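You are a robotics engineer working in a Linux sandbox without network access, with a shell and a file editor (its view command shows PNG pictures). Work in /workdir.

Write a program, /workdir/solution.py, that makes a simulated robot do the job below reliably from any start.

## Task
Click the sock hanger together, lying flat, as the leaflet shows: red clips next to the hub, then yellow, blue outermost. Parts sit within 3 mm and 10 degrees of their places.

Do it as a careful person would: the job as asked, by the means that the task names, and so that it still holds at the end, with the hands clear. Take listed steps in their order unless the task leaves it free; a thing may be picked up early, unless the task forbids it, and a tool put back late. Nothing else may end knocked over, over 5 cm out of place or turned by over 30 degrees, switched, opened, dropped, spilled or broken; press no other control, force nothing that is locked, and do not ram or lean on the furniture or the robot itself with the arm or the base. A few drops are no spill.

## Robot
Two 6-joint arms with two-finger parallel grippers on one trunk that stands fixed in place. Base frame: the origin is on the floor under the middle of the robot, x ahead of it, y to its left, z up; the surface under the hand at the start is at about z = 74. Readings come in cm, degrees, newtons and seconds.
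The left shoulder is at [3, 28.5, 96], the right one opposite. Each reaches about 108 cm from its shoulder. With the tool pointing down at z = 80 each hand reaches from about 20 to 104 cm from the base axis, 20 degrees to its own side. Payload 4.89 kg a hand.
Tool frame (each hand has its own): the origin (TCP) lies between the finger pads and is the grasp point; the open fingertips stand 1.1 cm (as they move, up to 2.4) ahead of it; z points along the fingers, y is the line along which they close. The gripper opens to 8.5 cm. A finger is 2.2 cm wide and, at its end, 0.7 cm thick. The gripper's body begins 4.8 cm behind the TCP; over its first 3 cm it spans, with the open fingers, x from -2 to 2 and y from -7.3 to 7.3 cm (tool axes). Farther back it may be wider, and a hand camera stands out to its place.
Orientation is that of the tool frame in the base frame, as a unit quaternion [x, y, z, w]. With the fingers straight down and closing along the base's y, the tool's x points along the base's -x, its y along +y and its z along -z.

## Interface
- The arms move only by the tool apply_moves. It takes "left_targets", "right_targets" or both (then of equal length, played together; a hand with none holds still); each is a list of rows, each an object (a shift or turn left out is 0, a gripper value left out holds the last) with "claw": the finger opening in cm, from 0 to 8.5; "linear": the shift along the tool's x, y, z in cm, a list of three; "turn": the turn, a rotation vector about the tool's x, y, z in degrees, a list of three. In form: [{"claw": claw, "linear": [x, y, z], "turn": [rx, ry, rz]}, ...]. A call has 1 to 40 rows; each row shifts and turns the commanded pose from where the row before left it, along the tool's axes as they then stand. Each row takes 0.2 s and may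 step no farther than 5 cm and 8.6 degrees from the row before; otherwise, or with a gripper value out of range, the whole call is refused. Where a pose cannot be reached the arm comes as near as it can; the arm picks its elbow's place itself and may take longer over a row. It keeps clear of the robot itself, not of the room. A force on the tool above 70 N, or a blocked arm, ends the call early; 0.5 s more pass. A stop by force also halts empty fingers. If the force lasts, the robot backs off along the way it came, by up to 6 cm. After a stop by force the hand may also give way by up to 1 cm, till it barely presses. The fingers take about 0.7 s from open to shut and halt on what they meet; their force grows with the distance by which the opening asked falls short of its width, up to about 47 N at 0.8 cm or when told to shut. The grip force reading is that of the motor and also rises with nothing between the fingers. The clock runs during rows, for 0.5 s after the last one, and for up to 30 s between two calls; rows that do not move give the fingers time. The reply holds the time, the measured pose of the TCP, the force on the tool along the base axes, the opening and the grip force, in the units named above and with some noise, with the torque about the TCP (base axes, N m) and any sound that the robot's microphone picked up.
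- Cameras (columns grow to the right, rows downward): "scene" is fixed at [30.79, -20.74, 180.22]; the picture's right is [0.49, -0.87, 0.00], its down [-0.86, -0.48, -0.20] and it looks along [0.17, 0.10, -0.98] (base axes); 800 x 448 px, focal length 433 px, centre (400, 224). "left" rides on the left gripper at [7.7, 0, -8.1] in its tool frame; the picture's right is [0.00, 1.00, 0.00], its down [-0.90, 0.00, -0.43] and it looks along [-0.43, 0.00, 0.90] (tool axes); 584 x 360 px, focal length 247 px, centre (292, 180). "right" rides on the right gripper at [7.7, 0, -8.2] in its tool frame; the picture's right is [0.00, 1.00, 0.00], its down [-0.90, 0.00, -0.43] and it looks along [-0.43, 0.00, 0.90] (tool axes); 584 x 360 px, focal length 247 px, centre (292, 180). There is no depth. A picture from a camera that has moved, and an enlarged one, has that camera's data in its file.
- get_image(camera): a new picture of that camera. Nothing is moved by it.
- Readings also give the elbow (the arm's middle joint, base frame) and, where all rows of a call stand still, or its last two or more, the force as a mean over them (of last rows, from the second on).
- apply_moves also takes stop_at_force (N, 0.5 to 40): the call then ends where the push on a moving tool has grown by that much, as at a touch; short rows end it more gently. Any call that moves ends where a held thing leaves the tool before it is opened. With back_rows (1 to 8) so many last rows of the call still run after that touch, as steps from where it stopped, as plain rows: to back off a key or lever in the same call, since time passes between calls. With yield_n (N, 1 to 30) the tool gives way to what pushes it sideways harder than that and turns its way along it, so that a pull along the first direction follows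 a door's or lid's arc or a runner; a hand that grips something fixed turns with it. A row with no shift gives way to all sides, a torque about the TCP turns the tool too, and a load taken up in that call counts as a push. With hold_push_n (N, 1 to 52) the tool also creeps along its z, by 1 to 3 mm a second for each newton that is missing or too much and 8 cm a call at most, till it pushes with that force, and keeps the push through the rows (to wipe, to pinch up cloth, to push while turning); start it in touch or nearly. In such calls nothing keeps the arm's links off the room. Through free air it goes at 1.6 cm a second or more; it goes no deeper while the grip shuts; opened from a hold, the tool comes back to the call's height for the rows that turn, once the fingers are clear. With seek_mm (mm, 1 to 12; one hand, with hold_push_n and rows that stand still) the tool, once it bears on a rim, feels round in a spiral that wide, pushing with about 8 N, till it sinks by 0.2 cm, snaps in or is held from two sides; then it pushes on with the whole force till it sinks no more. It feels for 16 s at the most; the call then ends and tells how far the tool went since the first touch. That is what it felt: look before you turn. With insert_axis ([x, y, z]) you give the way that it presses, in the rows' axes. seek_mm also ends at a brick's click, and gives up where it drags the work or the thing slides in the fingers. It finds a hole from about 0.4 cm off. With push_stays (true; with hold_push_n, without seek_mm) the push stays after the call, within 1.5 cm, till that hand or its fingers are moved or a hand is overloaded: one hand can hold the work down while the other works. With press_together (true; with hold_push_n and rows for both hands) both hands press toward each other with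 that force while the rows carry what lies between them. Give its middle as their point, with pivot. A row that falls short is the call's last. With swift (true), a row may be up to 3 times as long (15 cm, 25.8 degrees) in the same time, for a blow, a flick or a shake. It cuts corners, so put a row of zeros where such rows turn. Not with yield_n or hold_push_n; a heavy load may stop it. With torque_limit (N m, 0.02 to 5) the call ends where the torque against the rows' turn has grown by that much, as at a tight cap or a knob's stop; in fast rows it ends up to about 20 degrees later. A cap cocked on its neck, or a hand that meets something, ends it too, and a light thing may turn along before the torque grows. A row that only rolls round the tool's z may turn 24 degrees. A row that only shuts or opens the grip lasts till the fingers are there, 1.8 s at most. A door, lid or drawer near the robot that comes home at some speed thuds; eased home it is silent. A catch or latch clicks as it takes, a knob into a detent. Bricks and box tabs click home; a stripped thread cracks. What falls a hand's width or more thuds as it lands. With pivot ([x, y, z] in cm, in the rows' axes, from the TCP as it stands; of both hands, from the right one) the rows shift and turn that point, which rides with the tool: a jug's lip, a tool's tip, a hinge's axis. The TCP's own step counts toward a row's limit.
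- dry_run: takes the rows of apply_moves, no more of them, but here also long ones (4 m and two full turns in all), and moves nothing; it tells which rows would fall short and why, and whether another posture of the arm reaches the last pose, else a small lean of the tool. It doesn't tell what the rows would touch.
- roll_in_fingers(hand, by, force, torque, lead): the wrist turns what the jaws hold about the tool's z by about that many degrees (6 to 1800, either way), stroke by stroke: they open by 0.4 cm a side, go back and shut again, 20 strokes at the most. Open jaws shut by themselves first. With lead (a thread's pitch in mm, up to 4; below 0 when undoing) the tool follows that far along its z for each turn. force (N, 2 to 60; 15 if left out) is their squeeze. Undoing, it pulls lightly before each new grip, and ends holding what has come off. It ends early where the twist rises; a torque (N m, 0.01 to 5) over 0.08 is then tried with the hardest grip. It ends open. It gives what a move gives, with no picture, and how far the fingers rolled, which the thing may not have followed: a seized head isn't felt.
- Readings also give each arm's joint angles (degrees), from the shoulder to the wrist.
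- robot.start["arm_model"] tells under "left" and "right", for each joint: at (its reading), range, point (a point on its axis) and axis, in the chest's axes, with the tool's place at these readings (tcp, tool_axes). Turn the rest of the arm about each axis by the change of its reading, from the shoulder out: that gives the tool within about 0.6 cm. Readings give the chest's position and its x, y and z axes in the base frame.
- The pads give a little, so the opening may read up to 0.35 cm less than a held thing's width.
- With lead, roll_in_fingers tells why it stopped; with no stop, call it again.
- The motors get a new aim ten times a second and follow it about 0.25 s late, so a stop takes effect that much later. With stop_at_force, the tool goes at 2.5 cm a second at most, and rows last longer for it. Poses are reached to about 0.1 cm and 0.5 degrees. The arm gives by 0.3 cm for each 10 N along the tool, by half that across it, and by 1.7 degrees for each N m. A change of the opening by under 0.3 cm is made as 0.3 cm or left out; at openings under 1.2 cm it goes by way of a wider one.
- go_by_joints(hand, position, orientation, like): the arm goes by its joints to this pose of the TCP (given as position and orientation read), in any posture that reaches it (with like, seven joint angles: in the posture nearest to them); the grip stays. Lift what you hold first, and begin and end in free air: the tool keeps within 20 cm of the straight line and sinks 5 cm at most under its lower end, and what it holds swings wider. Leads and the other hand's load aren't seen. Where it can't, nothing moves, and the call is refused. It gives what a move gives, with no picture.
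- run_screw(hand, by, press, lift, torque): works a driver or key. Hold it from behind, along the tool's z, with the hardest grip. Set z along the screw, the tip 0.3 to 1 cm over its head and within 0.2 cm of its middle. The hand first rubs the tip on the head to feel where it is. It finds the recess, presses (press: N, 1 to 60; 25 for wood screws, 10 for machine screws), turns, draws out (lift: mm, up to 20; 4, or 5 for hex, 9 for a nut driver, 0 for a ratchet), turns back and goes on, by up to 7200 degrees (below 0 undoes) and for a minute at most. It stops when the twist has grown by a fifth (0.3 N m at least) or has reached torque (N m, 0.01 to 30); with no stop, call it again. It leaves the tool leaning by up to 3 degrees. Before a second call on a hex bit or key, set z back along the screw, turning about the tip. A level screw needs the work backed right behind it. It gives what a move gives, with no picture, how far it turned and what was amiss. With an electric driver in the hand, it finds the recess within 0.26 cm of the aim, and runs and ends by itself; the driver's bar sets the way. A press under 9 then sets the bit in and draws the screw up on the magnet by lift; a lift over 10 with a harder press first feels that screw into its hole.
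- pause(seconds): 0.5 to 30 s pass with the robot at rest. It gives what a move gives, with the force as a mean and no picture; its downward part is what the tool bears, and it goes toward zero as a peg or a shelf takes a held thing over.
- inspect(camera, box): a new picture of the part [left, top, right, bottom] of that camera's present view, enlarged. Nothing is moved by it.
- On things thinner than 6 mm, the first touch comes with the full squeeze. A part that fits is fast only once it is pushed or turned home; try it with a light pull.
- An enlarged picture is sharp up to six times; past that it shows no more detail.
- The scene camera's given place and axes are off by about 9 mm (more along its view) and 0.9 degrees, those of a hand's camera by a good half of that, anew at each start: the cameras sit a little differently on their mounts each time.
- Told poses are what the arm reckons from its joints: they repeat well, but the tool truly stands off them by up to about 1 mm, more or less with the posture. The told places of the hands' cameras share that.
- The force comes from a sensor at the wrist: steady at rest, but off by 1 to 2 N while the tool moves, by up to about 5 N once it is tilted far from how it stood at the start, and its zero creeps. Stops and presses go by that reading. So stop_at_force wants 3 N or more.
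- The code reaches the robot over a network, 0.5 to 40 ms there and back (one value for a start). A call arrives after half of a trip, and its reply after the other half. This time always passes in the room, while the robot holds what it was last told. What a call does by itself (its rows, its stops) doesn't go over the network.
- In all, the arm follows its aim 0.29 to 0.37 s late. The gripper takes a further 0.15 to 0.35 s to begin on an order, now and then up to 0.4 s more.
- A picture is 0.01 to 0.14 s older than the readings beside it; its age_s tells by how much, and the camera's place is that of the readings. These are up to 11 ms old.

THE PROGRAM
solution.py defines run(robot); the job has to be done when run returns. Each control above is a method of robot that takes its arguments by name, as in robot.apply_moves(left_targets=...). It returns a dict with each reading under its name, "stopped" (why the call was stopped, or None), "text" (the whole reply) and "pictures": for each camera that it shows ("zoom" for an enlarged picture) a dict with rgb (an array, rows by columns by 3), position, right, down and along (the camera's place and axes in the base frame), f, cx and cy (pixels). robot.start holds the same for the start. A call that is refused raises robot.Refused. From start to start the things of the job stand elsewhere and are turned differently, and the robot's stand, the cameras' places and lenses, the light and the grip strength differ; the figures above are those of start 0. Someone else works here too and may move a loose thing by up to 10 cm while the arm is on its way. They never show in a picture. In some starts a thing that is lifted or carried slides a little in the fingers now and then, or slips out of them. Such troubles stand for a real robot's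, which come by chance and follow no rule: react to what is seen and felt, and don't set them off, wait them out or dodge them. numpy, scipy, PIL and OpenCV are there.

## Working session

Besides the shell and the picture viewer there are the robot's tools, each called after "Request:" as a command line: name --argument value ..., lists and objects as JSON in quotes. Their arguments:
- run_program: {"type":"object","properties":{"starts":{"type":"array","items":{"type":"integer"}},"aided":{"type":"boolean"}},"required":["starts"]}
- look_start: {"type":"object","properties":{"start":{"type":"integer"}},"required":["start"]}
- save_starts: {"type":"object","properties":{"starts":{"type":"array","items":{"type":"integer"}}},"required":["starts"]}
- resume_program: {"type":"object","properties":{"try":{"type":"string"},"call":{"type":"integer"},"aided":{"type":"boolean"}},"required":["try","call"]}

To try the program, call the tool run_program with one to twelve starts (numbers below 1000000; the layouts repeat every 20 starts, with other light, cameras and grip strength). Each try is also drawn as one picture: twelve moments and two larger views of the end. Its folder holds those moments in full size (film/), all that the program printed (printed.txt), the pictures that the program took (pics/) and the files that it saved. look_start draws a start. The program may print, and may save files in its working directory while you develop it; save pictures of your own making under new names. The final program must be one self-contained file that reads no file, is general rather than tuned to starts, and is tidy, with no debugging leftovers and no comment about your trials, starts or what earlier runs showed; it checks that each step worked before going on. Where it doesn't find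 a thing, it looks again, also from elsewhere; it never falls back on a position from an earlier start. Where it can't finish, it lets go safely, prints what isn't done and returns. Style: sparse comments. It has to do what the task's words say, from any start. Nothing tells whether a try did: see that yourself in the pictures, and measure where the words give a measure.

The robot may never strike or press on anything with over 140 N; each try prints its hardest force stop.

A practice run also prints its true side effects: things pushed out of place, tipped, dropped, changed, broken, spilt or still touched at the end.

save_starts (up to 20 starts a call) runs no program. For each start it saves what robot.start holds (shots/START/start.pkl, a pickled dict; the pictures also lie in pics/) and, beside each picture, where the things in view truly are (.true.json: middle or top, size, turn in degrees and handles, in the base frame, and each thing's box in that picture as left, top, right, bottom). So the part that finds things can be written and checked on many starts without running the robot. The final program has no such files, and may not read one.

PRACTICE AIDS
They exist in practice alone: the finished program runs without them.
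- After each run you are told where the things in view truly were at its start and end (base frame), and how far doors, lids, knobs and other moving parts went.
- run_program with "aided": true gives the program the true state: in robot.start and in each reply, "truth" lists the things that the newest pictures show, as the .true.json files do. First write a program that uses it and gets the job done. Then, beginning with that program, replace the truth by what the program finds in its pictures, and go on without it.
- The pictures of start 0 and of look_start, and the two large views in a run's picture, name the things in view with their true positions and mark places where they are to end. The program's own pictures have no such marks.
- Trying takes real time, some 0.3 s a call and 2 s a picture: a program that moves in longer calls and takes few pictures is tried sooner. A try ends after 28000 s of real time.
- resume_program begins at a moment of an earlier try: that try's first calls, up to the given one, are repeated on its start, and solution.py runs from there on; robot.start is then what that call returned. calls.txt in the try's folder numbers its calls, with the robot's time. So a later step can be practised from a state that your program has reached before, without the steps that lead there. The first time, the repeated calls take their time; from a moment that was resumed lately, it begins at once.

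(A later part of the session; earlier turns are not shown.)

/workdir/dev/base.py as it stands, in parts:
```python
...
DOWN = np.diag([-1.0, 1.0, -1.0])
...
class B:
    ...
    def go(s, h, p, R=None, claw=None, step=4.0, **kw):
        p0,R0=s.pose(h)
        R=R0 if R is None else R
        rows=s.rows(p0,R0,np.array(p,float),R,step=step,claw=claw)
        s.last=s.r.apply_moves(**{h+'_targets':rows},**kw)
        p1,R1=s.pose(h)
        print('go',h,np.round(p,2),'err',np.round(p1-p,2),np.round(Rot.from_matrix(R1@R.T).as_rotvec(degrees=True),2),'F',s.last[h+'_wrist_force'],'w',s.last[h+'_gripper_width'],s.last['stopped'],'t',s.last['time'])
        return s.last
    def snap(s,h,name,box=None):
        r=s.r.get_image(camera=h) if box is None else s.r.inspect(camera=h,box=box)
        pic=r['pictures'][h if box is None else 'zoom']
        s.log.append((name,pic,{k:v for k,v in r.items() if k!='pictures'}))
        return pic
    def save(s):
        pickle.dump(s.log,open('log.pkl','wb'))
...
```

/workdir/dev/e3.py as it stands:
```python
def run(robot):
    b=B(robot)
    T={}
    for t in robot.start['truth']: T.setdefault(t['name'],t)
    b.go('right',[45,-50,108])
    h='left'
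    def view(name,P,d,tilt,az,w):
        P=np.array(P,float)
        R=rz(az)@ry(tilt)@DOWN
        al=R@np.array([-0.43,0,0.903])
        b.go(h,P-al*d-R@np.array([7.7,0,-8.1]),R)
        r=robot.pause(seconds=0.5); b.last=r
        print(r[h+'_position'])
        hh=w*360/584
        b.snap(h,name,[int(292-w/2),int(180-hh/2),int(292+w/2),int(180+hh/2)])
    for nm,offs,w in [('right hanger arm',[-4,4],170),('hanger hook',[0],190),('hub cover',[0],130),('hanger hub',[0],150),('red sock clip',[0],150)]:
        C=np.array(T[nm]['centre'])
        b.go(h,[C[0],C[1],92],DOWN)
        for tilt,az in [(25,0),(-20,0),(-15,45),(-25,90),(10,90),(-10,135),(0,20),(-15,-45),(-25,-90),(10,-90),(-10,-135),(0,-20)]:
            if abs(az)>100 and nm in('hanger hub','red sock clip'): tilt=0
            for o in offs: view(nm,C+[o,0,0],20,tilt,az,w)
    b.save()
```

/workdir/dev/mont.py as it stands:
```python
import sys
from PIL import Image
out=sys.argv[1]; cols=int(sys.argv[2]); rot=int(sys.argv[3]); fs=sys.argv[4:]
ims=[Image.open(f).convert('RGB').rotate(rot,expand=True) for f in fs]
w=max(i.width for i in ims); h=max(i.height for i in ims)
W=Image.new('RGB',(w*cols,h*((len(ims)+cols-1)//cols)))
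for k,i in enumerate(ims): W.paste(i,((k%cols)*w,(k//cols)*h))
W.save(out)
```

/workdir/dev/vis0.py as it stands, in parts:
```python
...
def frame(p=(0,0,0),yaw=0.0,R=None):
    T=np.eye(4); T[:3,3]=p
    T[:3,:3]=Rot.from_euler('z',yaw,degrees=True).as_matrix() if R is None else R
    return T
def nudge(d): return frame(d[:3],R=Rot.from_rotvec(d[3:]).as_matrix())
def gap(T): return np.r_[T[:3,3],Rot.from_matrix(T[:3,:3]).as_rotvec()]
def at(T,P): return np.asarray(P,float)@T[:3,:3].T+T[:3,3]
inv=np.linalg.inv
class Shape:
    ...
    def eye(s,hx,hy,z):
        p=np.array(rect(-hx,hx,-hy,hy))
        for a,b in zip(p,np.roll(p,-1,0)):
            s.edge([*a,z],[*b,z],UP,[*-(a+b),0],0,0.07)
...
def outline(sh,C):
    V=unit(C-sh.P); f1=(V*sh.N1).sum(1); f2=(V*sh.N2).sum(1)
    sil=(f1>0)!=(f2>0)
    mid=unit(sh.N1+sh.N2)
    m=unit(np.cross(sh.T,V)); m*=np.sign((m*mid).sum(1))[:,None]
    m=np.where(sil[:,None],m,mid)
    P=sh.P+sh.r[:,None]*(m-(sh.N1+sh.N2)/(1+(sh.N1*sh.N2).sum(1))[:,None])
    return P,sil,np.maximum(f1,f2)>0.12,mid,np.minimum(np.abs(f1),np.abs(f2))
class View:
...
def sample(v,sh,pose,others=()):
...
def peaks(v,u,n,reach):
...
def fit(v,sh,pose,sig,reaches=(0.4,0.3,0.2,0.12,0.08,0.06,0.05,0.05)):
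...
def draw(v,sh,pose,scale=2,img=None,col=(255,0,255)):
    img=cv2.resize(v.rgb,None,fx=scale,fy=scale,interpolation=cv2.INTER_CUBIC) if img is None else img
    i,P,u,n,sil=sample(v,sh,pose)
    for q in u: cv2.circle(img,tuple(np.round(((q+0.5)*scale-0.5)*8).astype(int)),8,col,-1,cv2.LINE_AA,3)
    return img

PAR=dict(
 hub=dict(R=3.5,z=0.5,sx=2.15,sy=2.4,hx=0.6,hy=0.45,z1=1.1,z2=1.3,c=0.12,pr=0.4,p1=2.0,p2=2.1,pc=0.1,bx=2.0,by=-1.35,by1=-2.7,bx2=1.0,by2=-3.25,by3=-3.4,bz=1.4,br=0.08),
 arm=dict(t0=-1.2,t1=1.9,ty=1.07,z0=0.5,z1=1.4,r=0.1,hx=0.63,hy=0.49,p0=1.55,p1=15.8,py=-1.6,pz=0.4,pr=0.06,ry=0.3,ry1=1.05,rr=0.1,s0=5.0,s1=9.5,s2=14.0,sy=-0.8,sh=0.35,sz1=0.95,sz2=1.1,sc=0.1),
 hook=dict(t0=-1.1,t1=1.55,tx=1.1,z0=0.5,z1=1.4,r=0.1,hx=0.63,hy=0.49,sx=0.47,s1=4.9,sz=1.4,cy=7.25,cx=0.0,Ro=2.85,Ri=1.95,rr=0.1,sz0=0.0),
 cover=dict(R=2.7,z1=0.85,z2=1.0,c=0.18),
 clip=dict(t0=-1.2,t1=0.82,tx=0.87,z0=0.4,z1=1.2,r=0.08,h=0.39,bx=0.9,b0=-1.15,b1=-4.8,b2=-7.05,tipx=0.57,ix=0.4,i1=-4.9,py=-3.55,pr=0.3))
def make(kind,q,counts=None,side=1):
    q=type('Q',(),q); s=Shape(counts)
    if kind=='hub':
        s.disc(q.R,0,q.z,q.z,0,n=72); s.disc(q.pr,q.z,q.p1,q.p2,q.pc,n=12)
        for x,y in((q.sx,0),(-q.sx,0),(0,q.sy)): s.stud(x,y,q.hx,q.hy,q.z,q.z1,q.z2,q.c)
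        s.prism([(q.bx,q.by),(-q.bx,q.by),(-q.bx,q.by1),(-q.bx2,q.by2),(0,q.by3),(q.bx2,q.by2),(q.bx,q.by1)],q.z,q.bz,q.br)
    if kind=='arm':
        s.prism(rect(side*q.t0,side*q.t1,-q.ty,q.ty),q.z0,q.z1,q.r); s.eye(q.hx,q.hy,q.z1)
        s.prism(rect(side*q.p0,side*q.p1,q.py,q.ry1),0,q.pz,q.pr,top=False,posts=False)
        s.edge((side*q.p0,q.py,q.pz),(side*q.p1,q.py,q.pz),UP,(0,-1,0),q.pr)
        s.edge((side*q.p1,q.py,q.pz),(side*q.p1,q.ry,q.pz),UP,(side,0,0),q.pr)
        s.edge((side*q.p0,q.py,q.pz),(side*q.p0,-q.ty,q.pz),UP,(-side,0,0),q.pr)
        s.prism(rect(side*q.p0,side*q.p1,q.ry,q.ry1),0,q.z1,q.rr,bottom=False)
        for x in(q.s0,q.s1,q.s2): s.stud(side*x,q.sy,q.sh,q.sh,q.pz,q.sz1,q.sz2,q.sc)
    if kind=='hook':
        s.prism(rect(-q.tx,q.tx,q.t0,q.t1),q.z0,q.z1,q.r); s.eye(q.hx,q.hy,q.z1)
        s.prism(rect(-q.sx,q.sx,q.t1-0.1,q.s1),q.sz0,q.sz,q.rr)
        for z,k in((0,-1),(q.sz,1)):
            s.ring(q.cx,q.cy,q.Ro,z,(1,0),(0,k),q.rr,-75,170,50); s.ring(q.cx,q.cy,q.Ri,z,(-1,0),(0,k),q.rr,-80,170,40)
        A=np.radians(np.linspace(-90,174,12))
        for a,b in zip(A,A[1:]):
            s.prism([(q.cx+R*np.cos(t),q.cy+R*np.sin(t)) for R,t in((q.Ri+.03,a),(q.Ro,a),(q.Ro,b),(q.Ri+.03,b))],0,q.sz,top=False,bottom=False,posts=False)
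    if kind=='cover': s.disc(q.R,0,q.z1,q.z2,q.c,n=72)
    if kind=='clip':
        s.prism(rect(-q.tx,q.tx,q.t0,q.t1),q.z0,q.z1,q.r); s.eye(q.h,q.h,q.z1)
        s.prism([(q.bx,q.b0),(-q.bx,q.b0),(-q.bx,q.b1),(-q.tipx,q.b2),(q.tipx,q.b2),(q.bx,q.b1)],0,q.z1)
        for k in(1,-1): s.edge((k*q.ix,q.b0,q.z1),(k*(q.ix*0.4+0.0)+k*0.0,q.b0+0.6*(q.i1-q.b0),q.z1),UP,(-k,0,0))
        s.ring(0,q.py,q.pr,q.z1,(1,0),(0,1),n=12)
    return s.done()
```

```bash
cd /workdir; cat > dev/bundle.py <<'E'
import sys; sys.path.insert(0,'/workdir/dev')
from vis0 import *
import pickle
from PIL import Image
from scipy.optimize import least_squares
log=pickle.load(open('/workdir/runs/005_start3/log.pkl','rb'))
P0={'right hanger arm':('arm',frame((51.3-7.3,40.6+0.27,74.5),0)),'hanger hook':('hook',frame((57.4-4.5,34.7,74.5),-90)),'hub cover':('cover',frame((44,34.8,74.5),0)),'red sock clip':('clip',frame((59.2+3.1,-17.35,74.5),-91)),'hanger hub':('hub',frame((56.1,5.8,74),-95))}
PAR['hook'].update(sz=1.15,Ro=2.9,Ri=2.0,sx=0.46); PAR['arm'].update(ry=0.33,rz=1.3); PAR['hub'].update(z=0.45)
R1=(0.6,0.6,0.5,0.4,0.3,0.2,0.12,0.08,0.06,0.05,0.05)
def handeye(items,fix=np.eye(4)):
    kinds=sorted({k for k,_,_,_ in items}); 
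    base={k:p for k,p in P0.values()}
    def f(x):
        F=nudge(x[:6]); out=[]
        for k,told,M,H in items:
            j=kinds.index(k); o=base[k]@nudge(np.r_[x[6+4*j:9+4*j],0,0,x[9+4*j]])
            e=gap(inv(told@F@M)@o)
            C=inv(H+np.eye(6)*1e-2)+np.diag([.03,.03,.03,.002,.002,.002])**2
            out.append(np.linalg.cholesky(inv(C)).T@e)
        return np.concatenate(out+[x[8::4]/0.3,x[9::4]/0.1])
    r=least_squares(f,np.zeros(6+4*len(kinds)),loss='soft_l1')
    return nudge(r.x[:6]),{k:base[k]@nudge(np.r_[r.x[6+4*j:9+4*j],0,0,r.x[9+4*j]]) for j,k in enumerate(kinds)},r
if __name__=='__main__':
    fix=np.eye(4); poses={k:p for k,p in P0.values()}
    for it in range(2):
        items=[]
        for name,pic,rd in log:
            kind=P0[name][0]; v=View(pic,fix); sh=make(kind,PAR[kind])
            p,inf=fit(v,sh,poses[kind],[1,1,.5,.01,.01,.05],reaches=R1 if it==0 else R1[4:])
            if inf['score']>0.5: items.append((kind,v.told,inv(v.T)@p,inf['H']))
        fix,poses,r=handeye(items); print(len(items),np.round(r.x,3))
    FIXED={'hub':['R'],'cover':['R'],'arm':[],'hook':[],'clip':[]}
    items=[]; ims=[]
    for kind in PAR:
        V=[View(pic,fix) for name,pic,rd in log if P0[name][0]==kind]
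        ps=[poses[kind].copy() for v in V]; q=dict(PAR[kind]); keys=[k for k in q if k not in FIXED[kind]]
        counts=make(kind,q).counts; K=len(keys); obj=poses[kind]
        for reach in (0.25,0.2,0.15,0.15,0.12,0.1,0.08,0.08,0.06,0.06,0.05,0.04,0.04,0.04):
            sh=make(kind,q,counts); shd=[make(kind,{**q,k:q[k]+1e-3},counts) for k in keys]
            N=K+6*len(V)+4; A=np.zeros((N,N)); bb=np.zeros(N); sc=[]; HH=[]
            for m,v in enumerate(V):
                i,P,u,n,sil=sample(v,sh,ps[m]); M=inv(v.T)@ps[m]; Q=at(M,P); k=v.f/np.median(Q[:,2]); C=inv(M)[:3,3]
                d,g=peaks(v,u,n,max(1.5,reach*k))
                a=np.c_[n,-(n*Q[:,:2]).sum(1)/Q[:,2]]*(v.f/Q[:,2:])@M[:3,:3]
                J=np.zeros((len(i),N)); J[:,K+6*m:K+6*m+6]=np.c_[a,np.cross(P,a)]
                for j,s2 in enumerate(shd): J[:,j]=np.clip((a*(outline(s2,C)[0][i]-P)).sum(1)/1e-3,-300,300)
                c=max(0.7,0.4*reach*k); w=np.minimum(g/12,1)/(1+(d/c)**2)/(2*c)**2
                A+=J.T@(w[:,None]*J); bb+=J.T@(w*d); sc.append(np.mean((g>0)&(np.abs(d)<1)))
                Jm=J[:,K+6*m:K+6*m+6]; HH.append(Jm.T@(w[:,None]*Jm))
                Jp=np.zeros((6,N)); Jp[:,K+6*m:K+6*m+6]=np.eye(6); Jp[[0,1,2,5],[N-4,N-3,N-2,N-1]]=-1
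                W=np.diag(1/np.array([.05,.05,.05,.003,.003,.003])**2); A+=Jp.T@W@Jp; bb-=Jp.T@W@gap(inv(obj)@ps[m])
            A[np.arange(K),np.arange(K)]+=1/0.05**2; A[np.arange(N-4,N),np.arange(N-4,N)]+=1/0.1**2
            x=np.linalg.solve(A,bb)
            for j,k in enumerate(keys): q[k]+=x[j]
            ps=[p@nudge(x[K+6*m:K+6*m+6]) for m,p in enumerate(ps)]; obj=obj@nudge(np.r_[x[-4:-1],0,0,x[-1]])
        sd=np.sqrt(np.diag(inv(A)))
        print(kind,' '.join('%s=%.3f(%d)'%(k,q[k],1000*sd[j]) for j,k in enumerate(keys)),'\n  ',np.round(sc,2),np.round(obj[:3,3],3))
        PAR[kind]=q; sh=make(kind,q)
        for v,p,H in zip(V,ps,HH): items.append((kind,v.told,inv(v.T)@p,H))
        for m in (1,3,8,10): ims.append(draw(V[m],sh,ps[m],1))
    fix,poses,r=handeye(items); print(np.round(r.x,3))
    for k,told,M,H in items: print(k,np.round(10*((told@fix@M)[:3,3]-poses[k][:3,3]),2),end=' | ')
    pickle.dump((PAR,fix,poses),open('/tmp/par.pkl','wb'))
    W=Image.new('RGB',(584*4,360*5))
    for k,i in enumerate(ims): W.paste(Image.fromarray(i),((k%4)*584,(k//4)*360))
    W.save('/tmp/m.png')
E
sed -i "s/s.prism(rect(side\*q.p0,side\*q.p1,q.ry,q.ry1),0,q.z1,q.rr,bottom=False)/s.prism(rect(side*q.p0,side*q.p1,q.ry,q.ry1),0,q.rz,q.rr,bottom=False)/" dev/vis0.py; time python3 dev/bundle.py
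```

```text
72 [-0.083  0.12  -0.321 -0.005 -0.001 -0.006 -0.149 -0.025  0.229  0.
 -0.086 -0.001  0.066 -0.004 -0.142  0.05   0.157  0.001 -0.057 -0.056
  0.122 -0.001 -0.023 -0.089  0.18  -0.001]
72 [-0.055  0.076 -0.323 -0.007 -0.002 -0.007 -0.15  -0.027  0.229  0.
 -0.088 -0.001  0.069 -0.003 -0.142  0.05   0.162  0.001 -0.059 -0.06
  0.122 -0.001 -0.023 -0.089  0.179 -0.   ]
hub z=0.445(7) sx=2.099(1) sy=2.400(2) hx=0.599(1) hy=0.449(1) z1=1.159(7) z2=1.349(7) c=0.114(1) pr=0.402(4) p1=1.978(11) p2=2.105(10) pc=0.121(5) bx=1.986(5) by=-1.408(7) by1=-2.607(9) bx2=1.068(29) by2=-3.152(13) by3=-3.336(11) bz=1.424(14) br=0.093(26) 
   [0.97 0.9  0.91 0.97 0.94 0.91 0.94 0.96 0.96 0.92 0.92 0.95] [56.011  5.833 74.176]
arm t0=-1.197(5) t1=2.002(7) ty=1.101(3) z0=0.519(14) z1=1.434(13) r=0.112(12) hx=0.650(2) hy=0.499(1) p0=1.598(8) p1=15.818(13) py=-1.608(4) pz=0.539(23) pr=0.182(20) ry=0.315(5) ry1=1.085(4) rr=0.200(17) s0=5.006(5) s1=9.514(8) s2=14.016(12) sy=-0.799(3) sh=0.354(1) sz1=1.072(12) sz2=1.225(12) sc=0.099(1) rz=1.437(15) 
   [0.97 0.92 0.97 1.   0.99 0.99 0.96 0.97 0.91 0.89 0.98 0.92 0.96 0.97
 0.92 0.94 0.9  0.94 0.93 0.93 0.91 0.89 0.98 0.95] [43.843 40.84  74.625]
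hook t0=-1.146(5) t1=1.600(5) tx=1.149(4) z0=0.523(15) z1=1.429(13) r=0.106(13) hx=0.648(2) hy=0.500(2) sx=0.492(3) s1=5.093(9) sz=1.216(20) cy=7.214(9) cx=-0.006(5) Ro=2.902(4) Ri=2.000(4) rr=0.177(18) sz0=0.036(11) 
   [0.97 0.97 0.98 0.99 0.99 1.   0.99 0.97 0.95 0.98 0.98 0.97] [52.854 34.753 74.618]
cover z1=0.810(6) z2=0.819(8) c=-0.005(2) 
   [1.   0.98 0.98 0.91 1.   0.98 0.98 1.   0.89 0.98 0.99 0.97] [43.859 34.851 74.68 ]
clip t0=-1.205(9) t1=0.850(5) tx=0.904(3) z0=0.476(11) z1=1.161(5) r=0.100(13) h=0.401(1) bx=0.895(1) b0=-1.109(5) b1=-4.830(17) b2=-7.003(9) tipx=0.539(3) ix=0.475(3) i1=-5.561(47) py=-3.602(7) pr=0.318(3) 
   [0.85 0.83 0.85 0.87 0.88 0.85 0.87 0.89 0.84 0.9  0.85 0.85] [ 62.268 -17.262  74.671]
[-0.043  0.065 -0.314 -0.008 -0.003 -0.007 -0.157 -0.029  0.118 -0.
 -0.086 -0.032  0.164 -0.002 -0.141  0.051  0.173  0.    -0.054 -0.045
  0.112 -0.001 -0.024 -0.09   0.166 -0.001]
hub [-0.05  0.02  0.05] | hub [-0.19  0.15 -0.13] | hub [ 0.11  0.1  -0.06] | hub [ 0.16 -0.03 -0.1 ] | hub [-0.03 -0.12 -0.1 ] | hub [ 0.05 -0.04  0.11] | hub [-0.15 -0.1  -0.04] | hub [-0.27 -0.03 -0.09] | hub [0.06 0.1  0.07] | hub [0.16 0.12 0.17] | hub [ 0.13 -0.05  0.43] | hub [-0.06 -0.02  0.04] | arm [ 0.12  0.28 -0.04] | arm [0.15 0.25 0.04] | arm [-0.03 -0.09 -0.27] | arm [ 0.22 -0.07 -0.08] | arm [ 0.15 -0.08 -0.15] | arm [0.15 0.14 0.12] | arm [-0.02  0.1  -0.09] | arm [ 0.08  0.05 -0.14] | arm [-0.07 -0.2  -0.18] | arm [-0.2   0.07  0.  ] | arm [ 0.25 -0.01 -0.01] | arm [0.05 0.16 0.06] | arm [0.04 0.06 0.02] | arm [-0.19  0.14 -0.18] | arm [ 0.   -0.12 -0.16] | arm [ 0.06 -0.26  0.03] | arm [-0.05 -0.05  0.06] | arm [-0.   -0.03  0.3 ] | arm [ 0.03 -0.01 -0.01] | arm [0.01 0.05 0.15] | arm [-0.1   0.03  0.17] | arm [-0.17 -0.18  0.33] | arm [-0.23  0.11 -0.17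] | arm [-0.   -0.2  -0.18] | hook [0.02 0.05 0.09] | hook [-0.01 -0.01 -0.18] | hook [-0.02  0.01 -0.1 ] | hook [ 0.08  0.04 -0.28] | hook [-0.08 -0.13  0.02] | hook [-0.06  0.16  0.17] | hook [ 0.09  0.15 -0.02] | hook [ 0.05 -0.09  0.03] | hook [ 0.   -0.12  0.16] | hook [-0.05 -0.07 -0.02] | hook [-0.07  0.05  0.15] | hook [ 0.11 -0.07 -0.16] | cover [ 0.04 -0.02  0.26] | cover [-0.04  0.02 -0.18] | cover [-0.12  0.08 -0.26] | cover [0.27 0.04 0.07] | cover [-0.04 -0.09 -0.08] | cover [ 0.06 -0.04  0.1 ] | cover [ 0.14  0.11 -0.11] | cover [-0.24 -0.03 -0.23] | cover [-0.1  -0.11  0.25] | cover [-0.08 -0.14  0.08] | cover [0.14 0.12 0.15] | cover [ 0.16  0.1  -0.06] | clip [-0.11 -0.13  0.27] | clip [-0.14  0.28  0.25] | clip [ 0.21  0.22 -0.13] | clip [ 0.03 -0.07 -0.21] | clip [-0.06  0.13 -0.34] | clip [-0.13  0.24 -0.13] | clip [-0.06 -0.15  0.02] | clip [-0.19  0.12  0.09] | clip [ 0.03 -0.12  0.  ] | clip [ 0.2  -0.1   0.23] | clip [ 0.15 -0.1  -0.09] | clip [-0.02 -0.12  0.12] | 
real	0m35.108s
user	0m49.623s
sys	0m0.348s
```

```bash
cd /workdir; python3 - <<'E'
import re
s=open('dev/bundle.py').read()
s=s.replace("FIXED={'hub':['R'],'cover':['R'],'arm':[],'hook':[],'clip':[]}","FIXED={'hub':['R','br'],'cover':['R'],'arm':['r','pr','rr'],'hook':['r','rr','cx'],'clip':['r']}")
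s=s.replace("R1=(0.6","""PAR['hub'].update(z=0.45,sx=2.1,z1=1.16,z2=1.35,c=0.115,pc=0.12,p1=1.98,by=-1.4,by1=-2.6,by2=-3.15,by3=-3.35,br=0.1)
PAR['arm'].update(t1=2.0,ty=1.1,hx=.65,hy=.5,p0=1.6,pz=0.45,pr=0.1,ry=.3,ry1=1.1,sz1=1.04,sz2=1.2,rz=1.4)
PAR['hook'].update(t0=-1.15,t1=1.6,tx=1.15,hx=.65,hy=.5,sx=.49,s1=5.08,sz=1.16,cy=7.2)
PAR['clip'].update(t1=.85,tx=.9,z0=.47,z1=1.16,r=.1,h=.4,b0=-1.1,b2=-7,tipx=.54,ix=.475,i1=-5.56,py=-3.6,pr=.32)
PAR['cover'].update(z1=0.82,z2=1.0,c=0.2)
R1=(0.6""",1)
s=s.replace("for reach in (0.25,0.2,0.15,0.15,0.12,0.1,0.08,0.08,0.06,0.06,0.05,0.04,0.04,0.04):","for reach in (0.08,0.06,0.06,0.05,0.04,0.04,0.04):").replace("ps=[poses[kind].copy() for v in V];","ps=[fit(v,make(kind,PAR[kind]),poses[kind],[.1,.1,.1,.003,.003,.003],(0.08,0.06,0.05))[0] for v in V];")
s=s.replace("    for k,told,M,H in items: print(k,np.round(10","    if 0:\n      for k,told,M,H in items: print(k,np.round(10")
open('dev/bundle.py','w').write(s)
E
python3 dev/bundle.py | tail -14
```

```text
hub z=0.444(7) sx=2.099(1) sy=2.400(2) hx=0.599(1) hy=0.449(1) z1=1.159(7) z2=1.348(7) c=0.114(1) pr=0.402(4) p1=1.978(11) p2=2.105(10) pc=0.121(5) bx=1.987(4) by=-1.406(5) by1=-2.608(10) bx2=1.066(30) by2=-3.153(14) by3=-3.335(12) bz=1.426(10) 
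   [0.98 0.91 0.92 0.97 0.94 0.9  0.94 0.95 0.95 0.93 0.92 0.95] [56.013  5.833 74.164]
arm t0=-1.194(3) t1=1.996(5) ty=1.098(2) z0=0.484(9) z1=1.394(7) hx=0.650(2) hy=0.498(1) p0=1.608(8) p1=15.791(13) py=-1.599(4) pz=0.461(8) ry=0.324(4) ry1=1.074(3) s0=5.002(5) s1=9.509(8) s2=14.007(12) sy=-0.799(3) sh=0.354(1) sz1=1.033(6) sz2=1.185(6) sc=0.099(1) rz=1.349(7) 
   [0.99 0.92 0.97 1.   0.99 0.99 0.97 0.97 0.92 0.87 0.99 0.93 0.96 0.97
 0.92 0.94 0.92 0.94 0.93 0.9  0.92 0.89 0.97 0.94] [43.847 40.845 74.663]
hook t0=-1.144(4) t1=1.597(4) tx=1.146(2) z0=0.485(12) z1=1.388(10) hx=0.648(2) hy=0.500(1) sx=0.486(2) s1=5.081(9) sz=1.134(8) cy=7.209(9) Ro=2.893(4) Ri=2.003(4) sz0=0.039(11) 
   [0.97 0.98 0.99 0.98 0.98 0.97 0.99 0.95 0.96 0.97 0.97 0.96] [52.858 34.756 74.659]
cover z1=0.808(6) z2=1.015(6) c=0.201(2) 
   [0.92 0.94 0.89 0.97 1.   0.94 0.98 0.93 0.96 0.84 0.95 0.9 ] [43.858 34.852 74.7  ]
clip t0=-1.204(9) t1=0.849(4) tx=0.903(2) z0=0.476(10) z1=1.160(5) h=0.401(1) bx=0.894(1) b0=-1.108(5) b1=-4.823(17) b2=-6.998(9) tipx=0.539(3) ix=0.466(3) i1=-5.992(46) py=-3.599(7) pr=0.317(3) 
   [0.85 0.84 0.87 0.87 0.89 0.87 0.88 0.91 0.85 0.9  0.87 0.87] [ 62.265 -17.264  74.671]
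[-0.034  0.074 -0.301 -0.007 -0.003 -0.007 -0.153 -0.028  0.157 -0.001
 -0.085 -0.034  0.165 -0.002 -0.142  0.051  0.192  0.    -0.054 -0.041
  0.153 -0.    -0.024 -0.088  0.156 -0.001]
```

```bash
cd /workdir; cat > dev/e4.py <<'E'
def run(robot):
    b=B(robot)
    T={}
    for t in robot.start['truth']: T.setdefault(t['name'],t)
    b.go('right',[45,-50,108])
    h='left'
    def show(r,tag=''):
        b.last=r; print(tag,r[h+'_position'],r[h+'_orientation'],r[h+'_wrist_force'],r[h+'_gripper_width'],r[h+'_finger_force'],r['stopped'],r['time'])
    P=np.array([48,15,82.])
    for k in range(3): b.go(h,P,DOWN)
    for k in range(3): show(robot.apply_moves(left_targets=[{'linear':[0,0,0]}]),'zero')
    for d in (0.02,0.02,0.02,0.02,-0.02,-0.02,-0.02,-0.02,0.1,-0.1): show(robot.apply_moves(left_targets=[{'linear':[0,d,0]}]),'dy%.2f'%d)
    for k in range(4):
        show(robot.apply_moves(left_targets=[{'linear':[-3,3,0]}]*3),'out')
        show(robot.apply_moves(left_targets=[{'linear':[3,-3,0]}]*3+[{'linear':[0,0,0]}]*k),'back')
    for w in (8.5,7,5.4,3.5,2.2,0):
        b.go(h,[48,15,77.5],DOWN,claw=w)
        show(robot.pause(seconds=1))
        if w in(2.2,5.4,8.5,0): b.snap(h,'fingers')
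        r=robot.apply_moves(left_targets=[{'linear':[0,0,0.1]}]*35,stop_at_force=4); show(r,'touch%.1f'%w)
        show(robot.pause(seconds=0.5))
        if w==0:
            print(r['text'])
            for k in range(8): show(robot.apply_moves(left_targets=[{'linear':[0,0,0.15]}]),'push')
    b.go(h,[48,15,80],DOWN)
    print(robot.dry_run(left_targets=[{'linear':[-40,-60,0]}]))
    print(robot.dry_run(left_targets=[{'turn':[0,0,170]}]))
    b.save()
E
cat dev/base.py dev/e4.py > solution.py
```

```text
(no output)
```

Request:
run_program --starts '[3]' --aided true

```text
start 3: the program ran to its end; ended at 81 s after 64 calls; force stops 0; side effects: none; picture: runs/006_start3/film.png
truly, at the start (base frame, cm): hanger hub middle [56.1, 5.8, 75.0], turned -95.0 degrees; left hanger arm middle [51.7, 46.0, 75.2], turned 0.0 degrees; right hanger arm middle [51.3, 40.6, 75.2], turned 0.0 degrees; hanger hook middle [57.4, 34.7, 75.2], turned -90.0 degrees; hub cover middle [44.0, 34.8, 75.0], turned -90.0 degrees; red sock clip middle [59.2, -17.3, 75.1], turned -91.0 degrees; yellow sock clip middle [46.1, -27.4, 75.1], turned -91.0 degrees; blue sock clip middle [46.1, -22.2, 75.1], turned -91.0 degrees; red sock clip middle [59.0, -27.7, 75.1], turned -91.0 degrees; yellow sock clip middle [46.2, -17.0, 75.1], turned -91.0 degrees; blue sock clip middle [59.1, -22.5, 75.1], turned -91.0 degrees; grey clip tray middle [51.4, -22.3, 74.5], turned -91.0 degrees; grey arm tray middle [51.5, 40.0, 74.5], turned -90.0 degrees; sock hanger leaflet middle [82.7, 3.5, 87.3], turned -91.0 degrees
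truly, at the end (base frame, cm): hanger hub middle [56.1, 5.8, 75.0], turned -95.0 degrees; left hanger arm middle [51.7, 46.0, 75.2], turned 0.0 degrees; right hanger arm middle [51.3, 40.6, 75.2], turned 0.0 degrees; hanger hook middle [57.4, 34.7, 75.2], turned -90.0 degrees; hub cover middle [44.0, 34.8, 75.0], turned -90.0 degrees; red sock clip middle [59.2, -17.3, 75.1], turned -91.0 degrees; yellow sock clip middle [46.1, -27.4, 75.1], turned -91.0 degrees; blue sock clip middle [46.1, -22.2, 75.1], turned -91.0 degrees; red sock clip middle [59.0, -27.7, 75.1], turned -91.0 degrees; yellow sock clip middle [46.2, -17.0, 75.1], turned -91.0 degrees; blue sock clip middle [59.1, -22.5, 75.1], turned -91.0 degrees; grey arm tray middle [51.5, 40.0, 74.5], turned -90.0 degrees; sock hanger leaflet middle [82.7, 3.5, 87.3], turned -91.0 degrees; grey clip tray middle [51.4, -22.3, 74.5], turned -91.0 degrees
0, 'tilt': 0, 'foot_top_z': [74.5, 75.7]}, {'name': 'grey arm tray', 'centre': [51.5, 40.0, 74.5], 'size': [19.0, 28.0, 1.1], 'yaw': -90.0, 'tilt': 0, 'foot_top_z': [74.0, 75.1]}, {'name': 'sock hanger leaflet', 'centre': [82.7, 3.5, 87.3], 'size': [42.0, 19.3, 26.5], 'yaw': -91.0, 'tilt': 0, 'foot_top_z': [74.0, 100.5]}, {'name': 'grey clip tray', 'centre': [51.4, -22.3, 74.5], 'size': [19.0, 28.0, 1.1], 'yaw': -91.0, 'tilt': 0, 'foot_top_z': [74.0, 75.1]}], 'pictures': {}}
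{'stopped': None, 'text': 'every row is in reach', 'every row is in reach': '', 'truth': [{'name': 'hanger hub', 'centre': [56.1, 5.8, 75.0], 'size': [7.0, 7.0, 2.1], 'yaw': -95.0, 'tilt': 0, 'foot_top_z': [74.0, 76.1]}, {'name': 'left hanger arm', 'centre': [51.7, 46.0, 75.2], 'size': [17.0, 2.7, 1.4], 'yaw': 0.0, 'tilt': 0, 'foot_top_z': [74.5, 75.9]}, {'name': 'right hanger arm', 'centre': [51.3, 40.6, 75.2], 'size': [17.0, 2.7, 1.4], 'yaw': 0.0, 'tilt': 0, 'foot_top_z': [74.5, 75.9]}, {'name': 'hanger hook', 'centre': [57.4, 34.7, 75.2], 'size': [5.8, 11.2, 1.4], 'yaw': -90.0, 'tilt': 0, 'foot_top_z': [74.5, 75.9]}, {'name': 'hub cover', 'centre': [44.0, 34.8, 75.0], 'size': [5.4, 5.4, 1.0], 'yaw': -90.0, 'tilt': 0, 'foot_top_z': [74.5, 75.5]}, {'name': 'red sock clip', 'centre': [59.2, -17.3, 75.1], 'size': [1.8, 7.9, 1.2], 'yaw': -91.0, 'tilt': 0, 'foot_top_z': [74.5, 75.7]}, {'name': 'yellow sock clip', 'centre': [46.1, -27.4, 75.1], 'size': [1.8, 7.9, 1.2], 'yaw': -91.0, 'tilt': 0, 'foot_top_z': [74.5, 75.7]}, {'name': 'blue sock clip', 'centre': [46.1, -22.2, 75.1], 'size': [1.8, 7.9, 1.2], 'yaw': -91.0, 'tilt': 0, 'foot_top_z': [74.5, 75.7]}, {'name': 'red sock clip', 'centre': [59.0, -27.7, 75.1], 'size': [1.8, 7.9, 1.2], 'yaw': -91.0, 'tilt': 0, 'foot_top_z': [74.5, 75.7]}, {'name': 'yellow sock clip', 'centre': [46.2, -17.0, 75.1], 'size': [1.8, 7.9, 1.2], 'yaw': -91.0, 'tilt': 0, 'foot_top_z': [74.5, 75.7]}, {'name': 'blue sock clip', 'centre': [59.1, -22.5, 75.1], 'size': [1.8, 7.9, 1.2], 'yaw': -91.0, 'tilt': 0, 'foot_top_z': [74.5, 75.7]}, {'name': 'grey arm tray', 'centre': [51.5, 40.0, 74.5], 'size': [19.0, 28.0, 1.1], 'yaw': -90.0, 'tilt': 0, 'foot_top_z': [74.0, 75.1]}, {'name': 'sock hanger leaflet', 'centre': [82.7, 3.5, 87.3], 'size': [42.0, 19.3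, 26.5], 'yaw': -91.0, 'tilt': 0, 'foot_top_z': [74.0, 100.5]}, {'name': 'grey clip tray', 'centre': [51.4, -22.3, 74.5], 'size': [19.0, 28.0, 1.1], 'yaw': -91.0, 'tilt': 0, 'foot_top_z': [74.0, 75.1]}], 'pictures': {}}
```

```bash
cd /workdir; cut -c1-260 runs/006_start3/printed.txt | grep -v joint; python3 dev/mont.py /tmp/m.png 2 0 $(ls runs/006_start3/pics/*left.png | tail -4)
```

```text
go right [ 45 -50 108] err [-0.11  0.06  0.01] [ 0.23 -0.11  0.  ] F [0.4, 0.3, 0.5] w 8.51 None t 2.4
go left [48. 15. 82.] err [-0.1   0.   -0.02] [0.11 0.   0.11] F [0.1, 0.3, 0.1] w 8.51 None t 4.4
go left [48. 15. 82.] err [ 0.03  0.   -0.03] [0.11 0.   0.11] F [0.1, 0.2, 0.0] w 8.51 None t 5.2
go left [48. 15. 82.] err [ 0.03  0.   -0.02] [ 0.11  0.   -0.46] F [0.0, 0.1, -0.2] w 8.51 None t 6.0
zero [48.03, 15.0, 81.98] [0.004, 1.0, 0.001, 0.0] [0.0, 0.1, -0.3] 8.51 0.1 None 6.8
zero [48.03, 15.0, 81.98] [0.004, 1.0, 0.001, 0.0] [0.2, 0.2, -0.2] 8.51 0.2 None 7.5
zero [48.03, 15.0, 81.98] [0.004, 1.0, 0.001, 0.0] [0.0, 0.1, -0.2] 8.51 0.0 None 8.3
dy0.02 [48.03, 15.0, 81.98] [0.004, 1.0, 0.001, 0.0] [0.1, 0.1, 0.0] 8.51 0.1 None 9.1
dy0.02 [48.03, 15.0, 81.98] [0.004, 1.0, 0.001, 0.0] [0.0, 0.2, -0.1] 8.51 0.1 None 9.9
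dy0.02 [48.03, 15.12, 82.01] [0.004, 1.0, 0.0, 0.0] [0.0, 0.2, -0.4] 8.51 0.1 None 10.7
dy0.02 [48.02, 15.12, 82.01] [0.004, 1.0, 0.001, 0.0] [-0.1, 0.3, -0.2] 8.51 0.0 None 11.5
dy-0.02 [48.02, 15.12, 82.01] [0.004, 1.0, 0.001, 0.0] [-0.1, 0.1, -0.3] 8.51 0.0 None 12.3
dy-0.02 [48.02, 15.12, 82.01] [0.004, 1.0, 0.001, 0.0] [0.0, 0.0, -0.3] 8.51 0.0 None 13.0
dy-0.02 [48.02, 15.03, 82.01] [0.004, 1.0, 0.001, 0.0] [0.1, 0.3, -0.3] 8.51 0.0 None 13.8
dy-0.02 [48.03, 15.03, 82.01] [0.004, 1.0, 0.001, 0.0] [0.2, 0.5, -0.3] 8.51 0.1 None 14.6
dy0.10 [48.01, 15.13, 82.01] [0.004, 1.0, 0.0, 0.0] [0.4, 0.2, -0.4] 8.51 0.0 None 15.4
dy-0.10 [48.01, 15.02, 82.0] [0.004, 1.0, 0.001, 0.0] [0.2, 0.0, 0.0] 8.51 0.2 None 16.2
out [57.11, 24.07, 82.0] [0.004, 1.0, -0.001, -0.001] [-0.1, 0.4, -0.3] 8.51 0.1 None 17.4
back [48.01, 15.02, 82.06] [0.003, 1.0, 0.002, 0.001] [0.7, 0.6, 0.0] 8.51 0.0 None 18.6
out [57.13, 23.98, 82.02] [0.003, 1.0, -0.001, -0.001] [-0.2, 0.3, 0.2] 8.51 0.2 None 19.8
back [48.02, 15.04, 82.05] [0.003, 1.0, 0.001, 0.0] [0.5, 0.7, -0.2] 8.51 0.1 None 21.1
out [57.13, 24.0, 82.01] [0.004, 1.0, -0.001, -0.001] [0.1, -0.2, 0.2] 8.51 0.0 None 22.3
back [48.05, 15.05, 82.01] [0.003, 1.0, 0.001, 0.0] [0.3, 0.3, -0.2] 8.51 0.1 None 23.9
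out [57.12, 24.02, 81.99] [0.003, 1.0, 0.0, -0.001] [0.0, -0.4, 0.0] 8.51 0.1 None 25.2
back [48.04, 15.03, 82.08] [0.003, 1.0, 0.0, 0.0] [0.2, 0.1, -0.2] 8.51 0.1 None 27.0
go left [48.  15.  77.5] err [-0.07  0.04 -0.05] [0.11 0.   0.11] F [0.2, 0.0, 0.5] w 8.51 None t 28.0
 [47.95, 15.04, 77.47] [-0.001, 1.0, 0.0, 0.001] [0.2, -0.1, 0.1] 8.51 0.0 None 29.5
touch8.5 [48.02, 14.97, 75.09] [-0.001, 1.0, 0.001, 0.0] [0.5, 0.1, 0.2] 8.51 0.1 stopped in row 27 (left hand): the force on the tool changed by as much as was asked; the commanded pose now lies on the row's line, as far along as the tool got 35.4
 [48.02, 14.97, 75.09] [-0.001, 1.0, 0.0, 0.0] [0.3, 0.3, 0.4] 8.51 0.2 None 36.4
go left [48.  15.  77.5] err [-0.01 -0.02 -0.01] [0.11 0.   0.11] F [0.4, 0.3, -0.4] w 7.04 None t 37.8
 [47.99, 14.98, 77.49] [-0.001, 1.0, 0.0, 0.0] [0.1, 0.3, -0.2] 7.04 0.1 None 39.3
touch7.0 [47.98, 14.96, 75.62] [-0.001, 1.0, 0.001, 0.0] [0.1, 0.4, 0.9] 7.04 0.1 stopped in row 21 (left hand): the force on the tool changed by as much as was asked; the commanded pose now lies on the row's line, as far along as the tool got 43.9
 [47.99, 14.96, 75.63] [-0.001, 1.0, 0.0, 0.0] [0.0, 0.4, 0.7] 7.04 0.0 None 44.9
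go left [48.  15.  77.5] err [-0.03  0.07 -0.06] [0.   0.   0.11] F [0.2, 0.2, -0.2] w 5.44 None t 46.3
 [47.97, 15.06, 77.44] [-0.001, 1.0, 0.0, 0.0] [0.1, 0.3, -0.2] 5.44 0.0 None 47.8
touch5.4 [48.01, 15.04, 76.02] [-0.001, 1.0, 0.001, 0.0] [0.1, 0.0, 0.5] 5.44 0.1 stopped in row 17 (left hand): the force on the tool changed by as much as was asked; the commanded pose now lies on the row's line, as far along as the tool got 51.7
 [48.01, 15.04, 76.02] [-0.001, 1.0, 0.0, 0.0] [0.1, 0.0, 0.1] 5.44 0.1 None 52.7
go left [48.  15.  77.5] err [-0.01  0.05 -0.02] [ 0.11  0.   -0.34] F [-0.1, 0.2, -0.1] w 3.52 None t 54.0
 [47.99, 15.05, 77.48] [0.003, 1.0, 0.001, 0.0] [-0.1, 0.4, -0.4] 3.52 0.0 None 55.5
touch3.5 [47.99, 15.04, 76.3] [0.003, 1.0, 0.001, 0.0] [-0.1, 0.1, 0.4] 3.52 0.0 stopped in row 14 (left hand): the force on the tool changed by as much as was asked; the commanded pose now lies on the row's line, as far along as the tool got 58.8
 [48.0, 15.04, 76.3] [0.003, 1.0, 0.001, 0.0] [-0.1, 0.3, 0.3] 3.52 0.0 None 59.9
go left [48.  15.  77.5] err [-0.1  -0.06  0.  ] [-0.46  0.    0.11] F [-0.2, 0.3, -0.4] w 2.24 None t 61.2
 [47.91, 14.94, 77.5] [-0.001, 1.0, -0.004, 0.0] [-0.2, 0.1, -0.5] 2.24 0.0 None 62.7
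touch2.2 [47.99, 14.95, 76.4] [-0.001, 1.0, -0.004, 0.0] [0.0, 0.4, 0.6] 2.24 0.0 stopped in row 13 (left hand): the force on the tool changed by as much as was asked; the commanded pose now lies on the row's line, as far along as the tool got 65.8
 [47.99, 14.95, 76.4] [-0.001, 1.0, -0.004, 0.0] [0.0, 0.2, 0.3] 2.24 0.0 None 66.8
go left [48.  15.  77.5] err [0.01 0.07 0.  ] [0.11 0.   0.11] F [0.0, 0.1, -0.5] w 0.0 None t 68.2
 [48.01, 15.07, 77.5] [-0.001, 1.0, 0.001, 0.0] [-0.1, -0.1, -0.4] 0.0 35.8 None 69.7
touch0.0 [48.0, 15.02, 76.39] [-0.001, 1.0, 0.001, 0.0] [-0.1, 0.0, 0.9] 0.0 35.7 stopped in row 14 (left hand): the force on the tool changed by as much as was asked; the commanded pose now lies on the row's line, as far along as the tool got 73.0
 [48.0, 15.02, 76.39] [-0.001, 1.0, 0.001, 0.0] [-0.1, 0.3, 0.3] 0.0 35.6 None 74.0
time: 73.0
left_position: [48.0, 15.02, 76.39]
left_orientation: [-0.001, 1.0, 0.001, 0.0]
left_wrist_force: [-0.1, 0.0, 0.9]
left_moment: [-0.03, 0.01, 0.03]
left_gripper_width: 0.0
left_finger_force: 35.7
left_elbow: [23.2, 35.92, 134.38]
right_position: [44.93, -49.92, 108.02]
right_orientation: [0.0, 1.0, 0.0, 0.0]
right_wrist_force: [0.3, -0.2, -0.1]
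right_moment: [0.03, 0.06, 0.03]
right_gripper_width: 8.51
right_finger_force: 0.1
right_elbow: [-3.5, -35.41, 136.88]
chest position: [0.01, 0.0, 96.0]
chest axes: [[1.0, 0.0, 0.0], [0.0, 1.0, 0.0], [0.0, 0.0, 1.0]]
stopped in row 14 (left hand): the force on the tool changed by as much as was asked; the commanded pose now lies on the row's line, as far along as the tool got
push [48.01, 15.02, 76.38] [-0.001, 1.0, 0.001, 0.0] [-0.6, 0.4, 3.3] 0.0 35.9 None 74.8
push [48.01, 15.02, 76.38] [-0.001, 1.0, 0.001, 0.0] [-1.9, 0.8, 8.3] 0.0 36.2 None 75.5
push [48.01, 15.02, 76.38] [-0.001, 1.0, 0.001, 0.0] [-2.4, 0.9, 11.3] 0.0 36.1 None 76.3
push [48.01, 15.02, 76.38] [-0.001, 1.0, 0.001, 0.0] [-3.6, 1.7, 16.4] 0.0 36.0 None 77.1
push [48.01, 15.02, 76.38] [-0.001, 1.0, 0.001, 0.0] [-4.5, 1.9, 19.4] 0.0 36.4 None 77.9
push [48.01, 15.02, 76.38] [-0.001, 1.0, 0.001, 0.0] [-5.7, 2.5, 24.6] 0.0 36.4 None 78.7
push [48.01, 15.02, 76.38] [-0.001, 1.0, 0.001, 0.0] [-6.2, 2.5, 27.2] 0.0 35.6 None 79.5
push [48.01, 15.02, 76.38] [-0.001, 1.0, 0.001, 0.0] [-7.5, 3.4, 32.4] 0.0 36.7 None 80.2
go left [48 15 80] err [-0.01  0.01 -1.19] [0.11 0.   0.11] F [0.0, 0.0, -0.2] w 0.0 None t 81.2
{'stopped': None, 'text': 'every row is in reach', 'every row is in reach': '', 'truth': [{'name': 'hanger hub', 'centre': [56.1, 5.8, 75.0], 'size': [7.0, 7.0, 2.1], 'yaw': -95.0, 'tilt': 0, 'foot_top_z': [74.0, 76.1]}, {'name': 'left hanger arm', 'centre': [
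```

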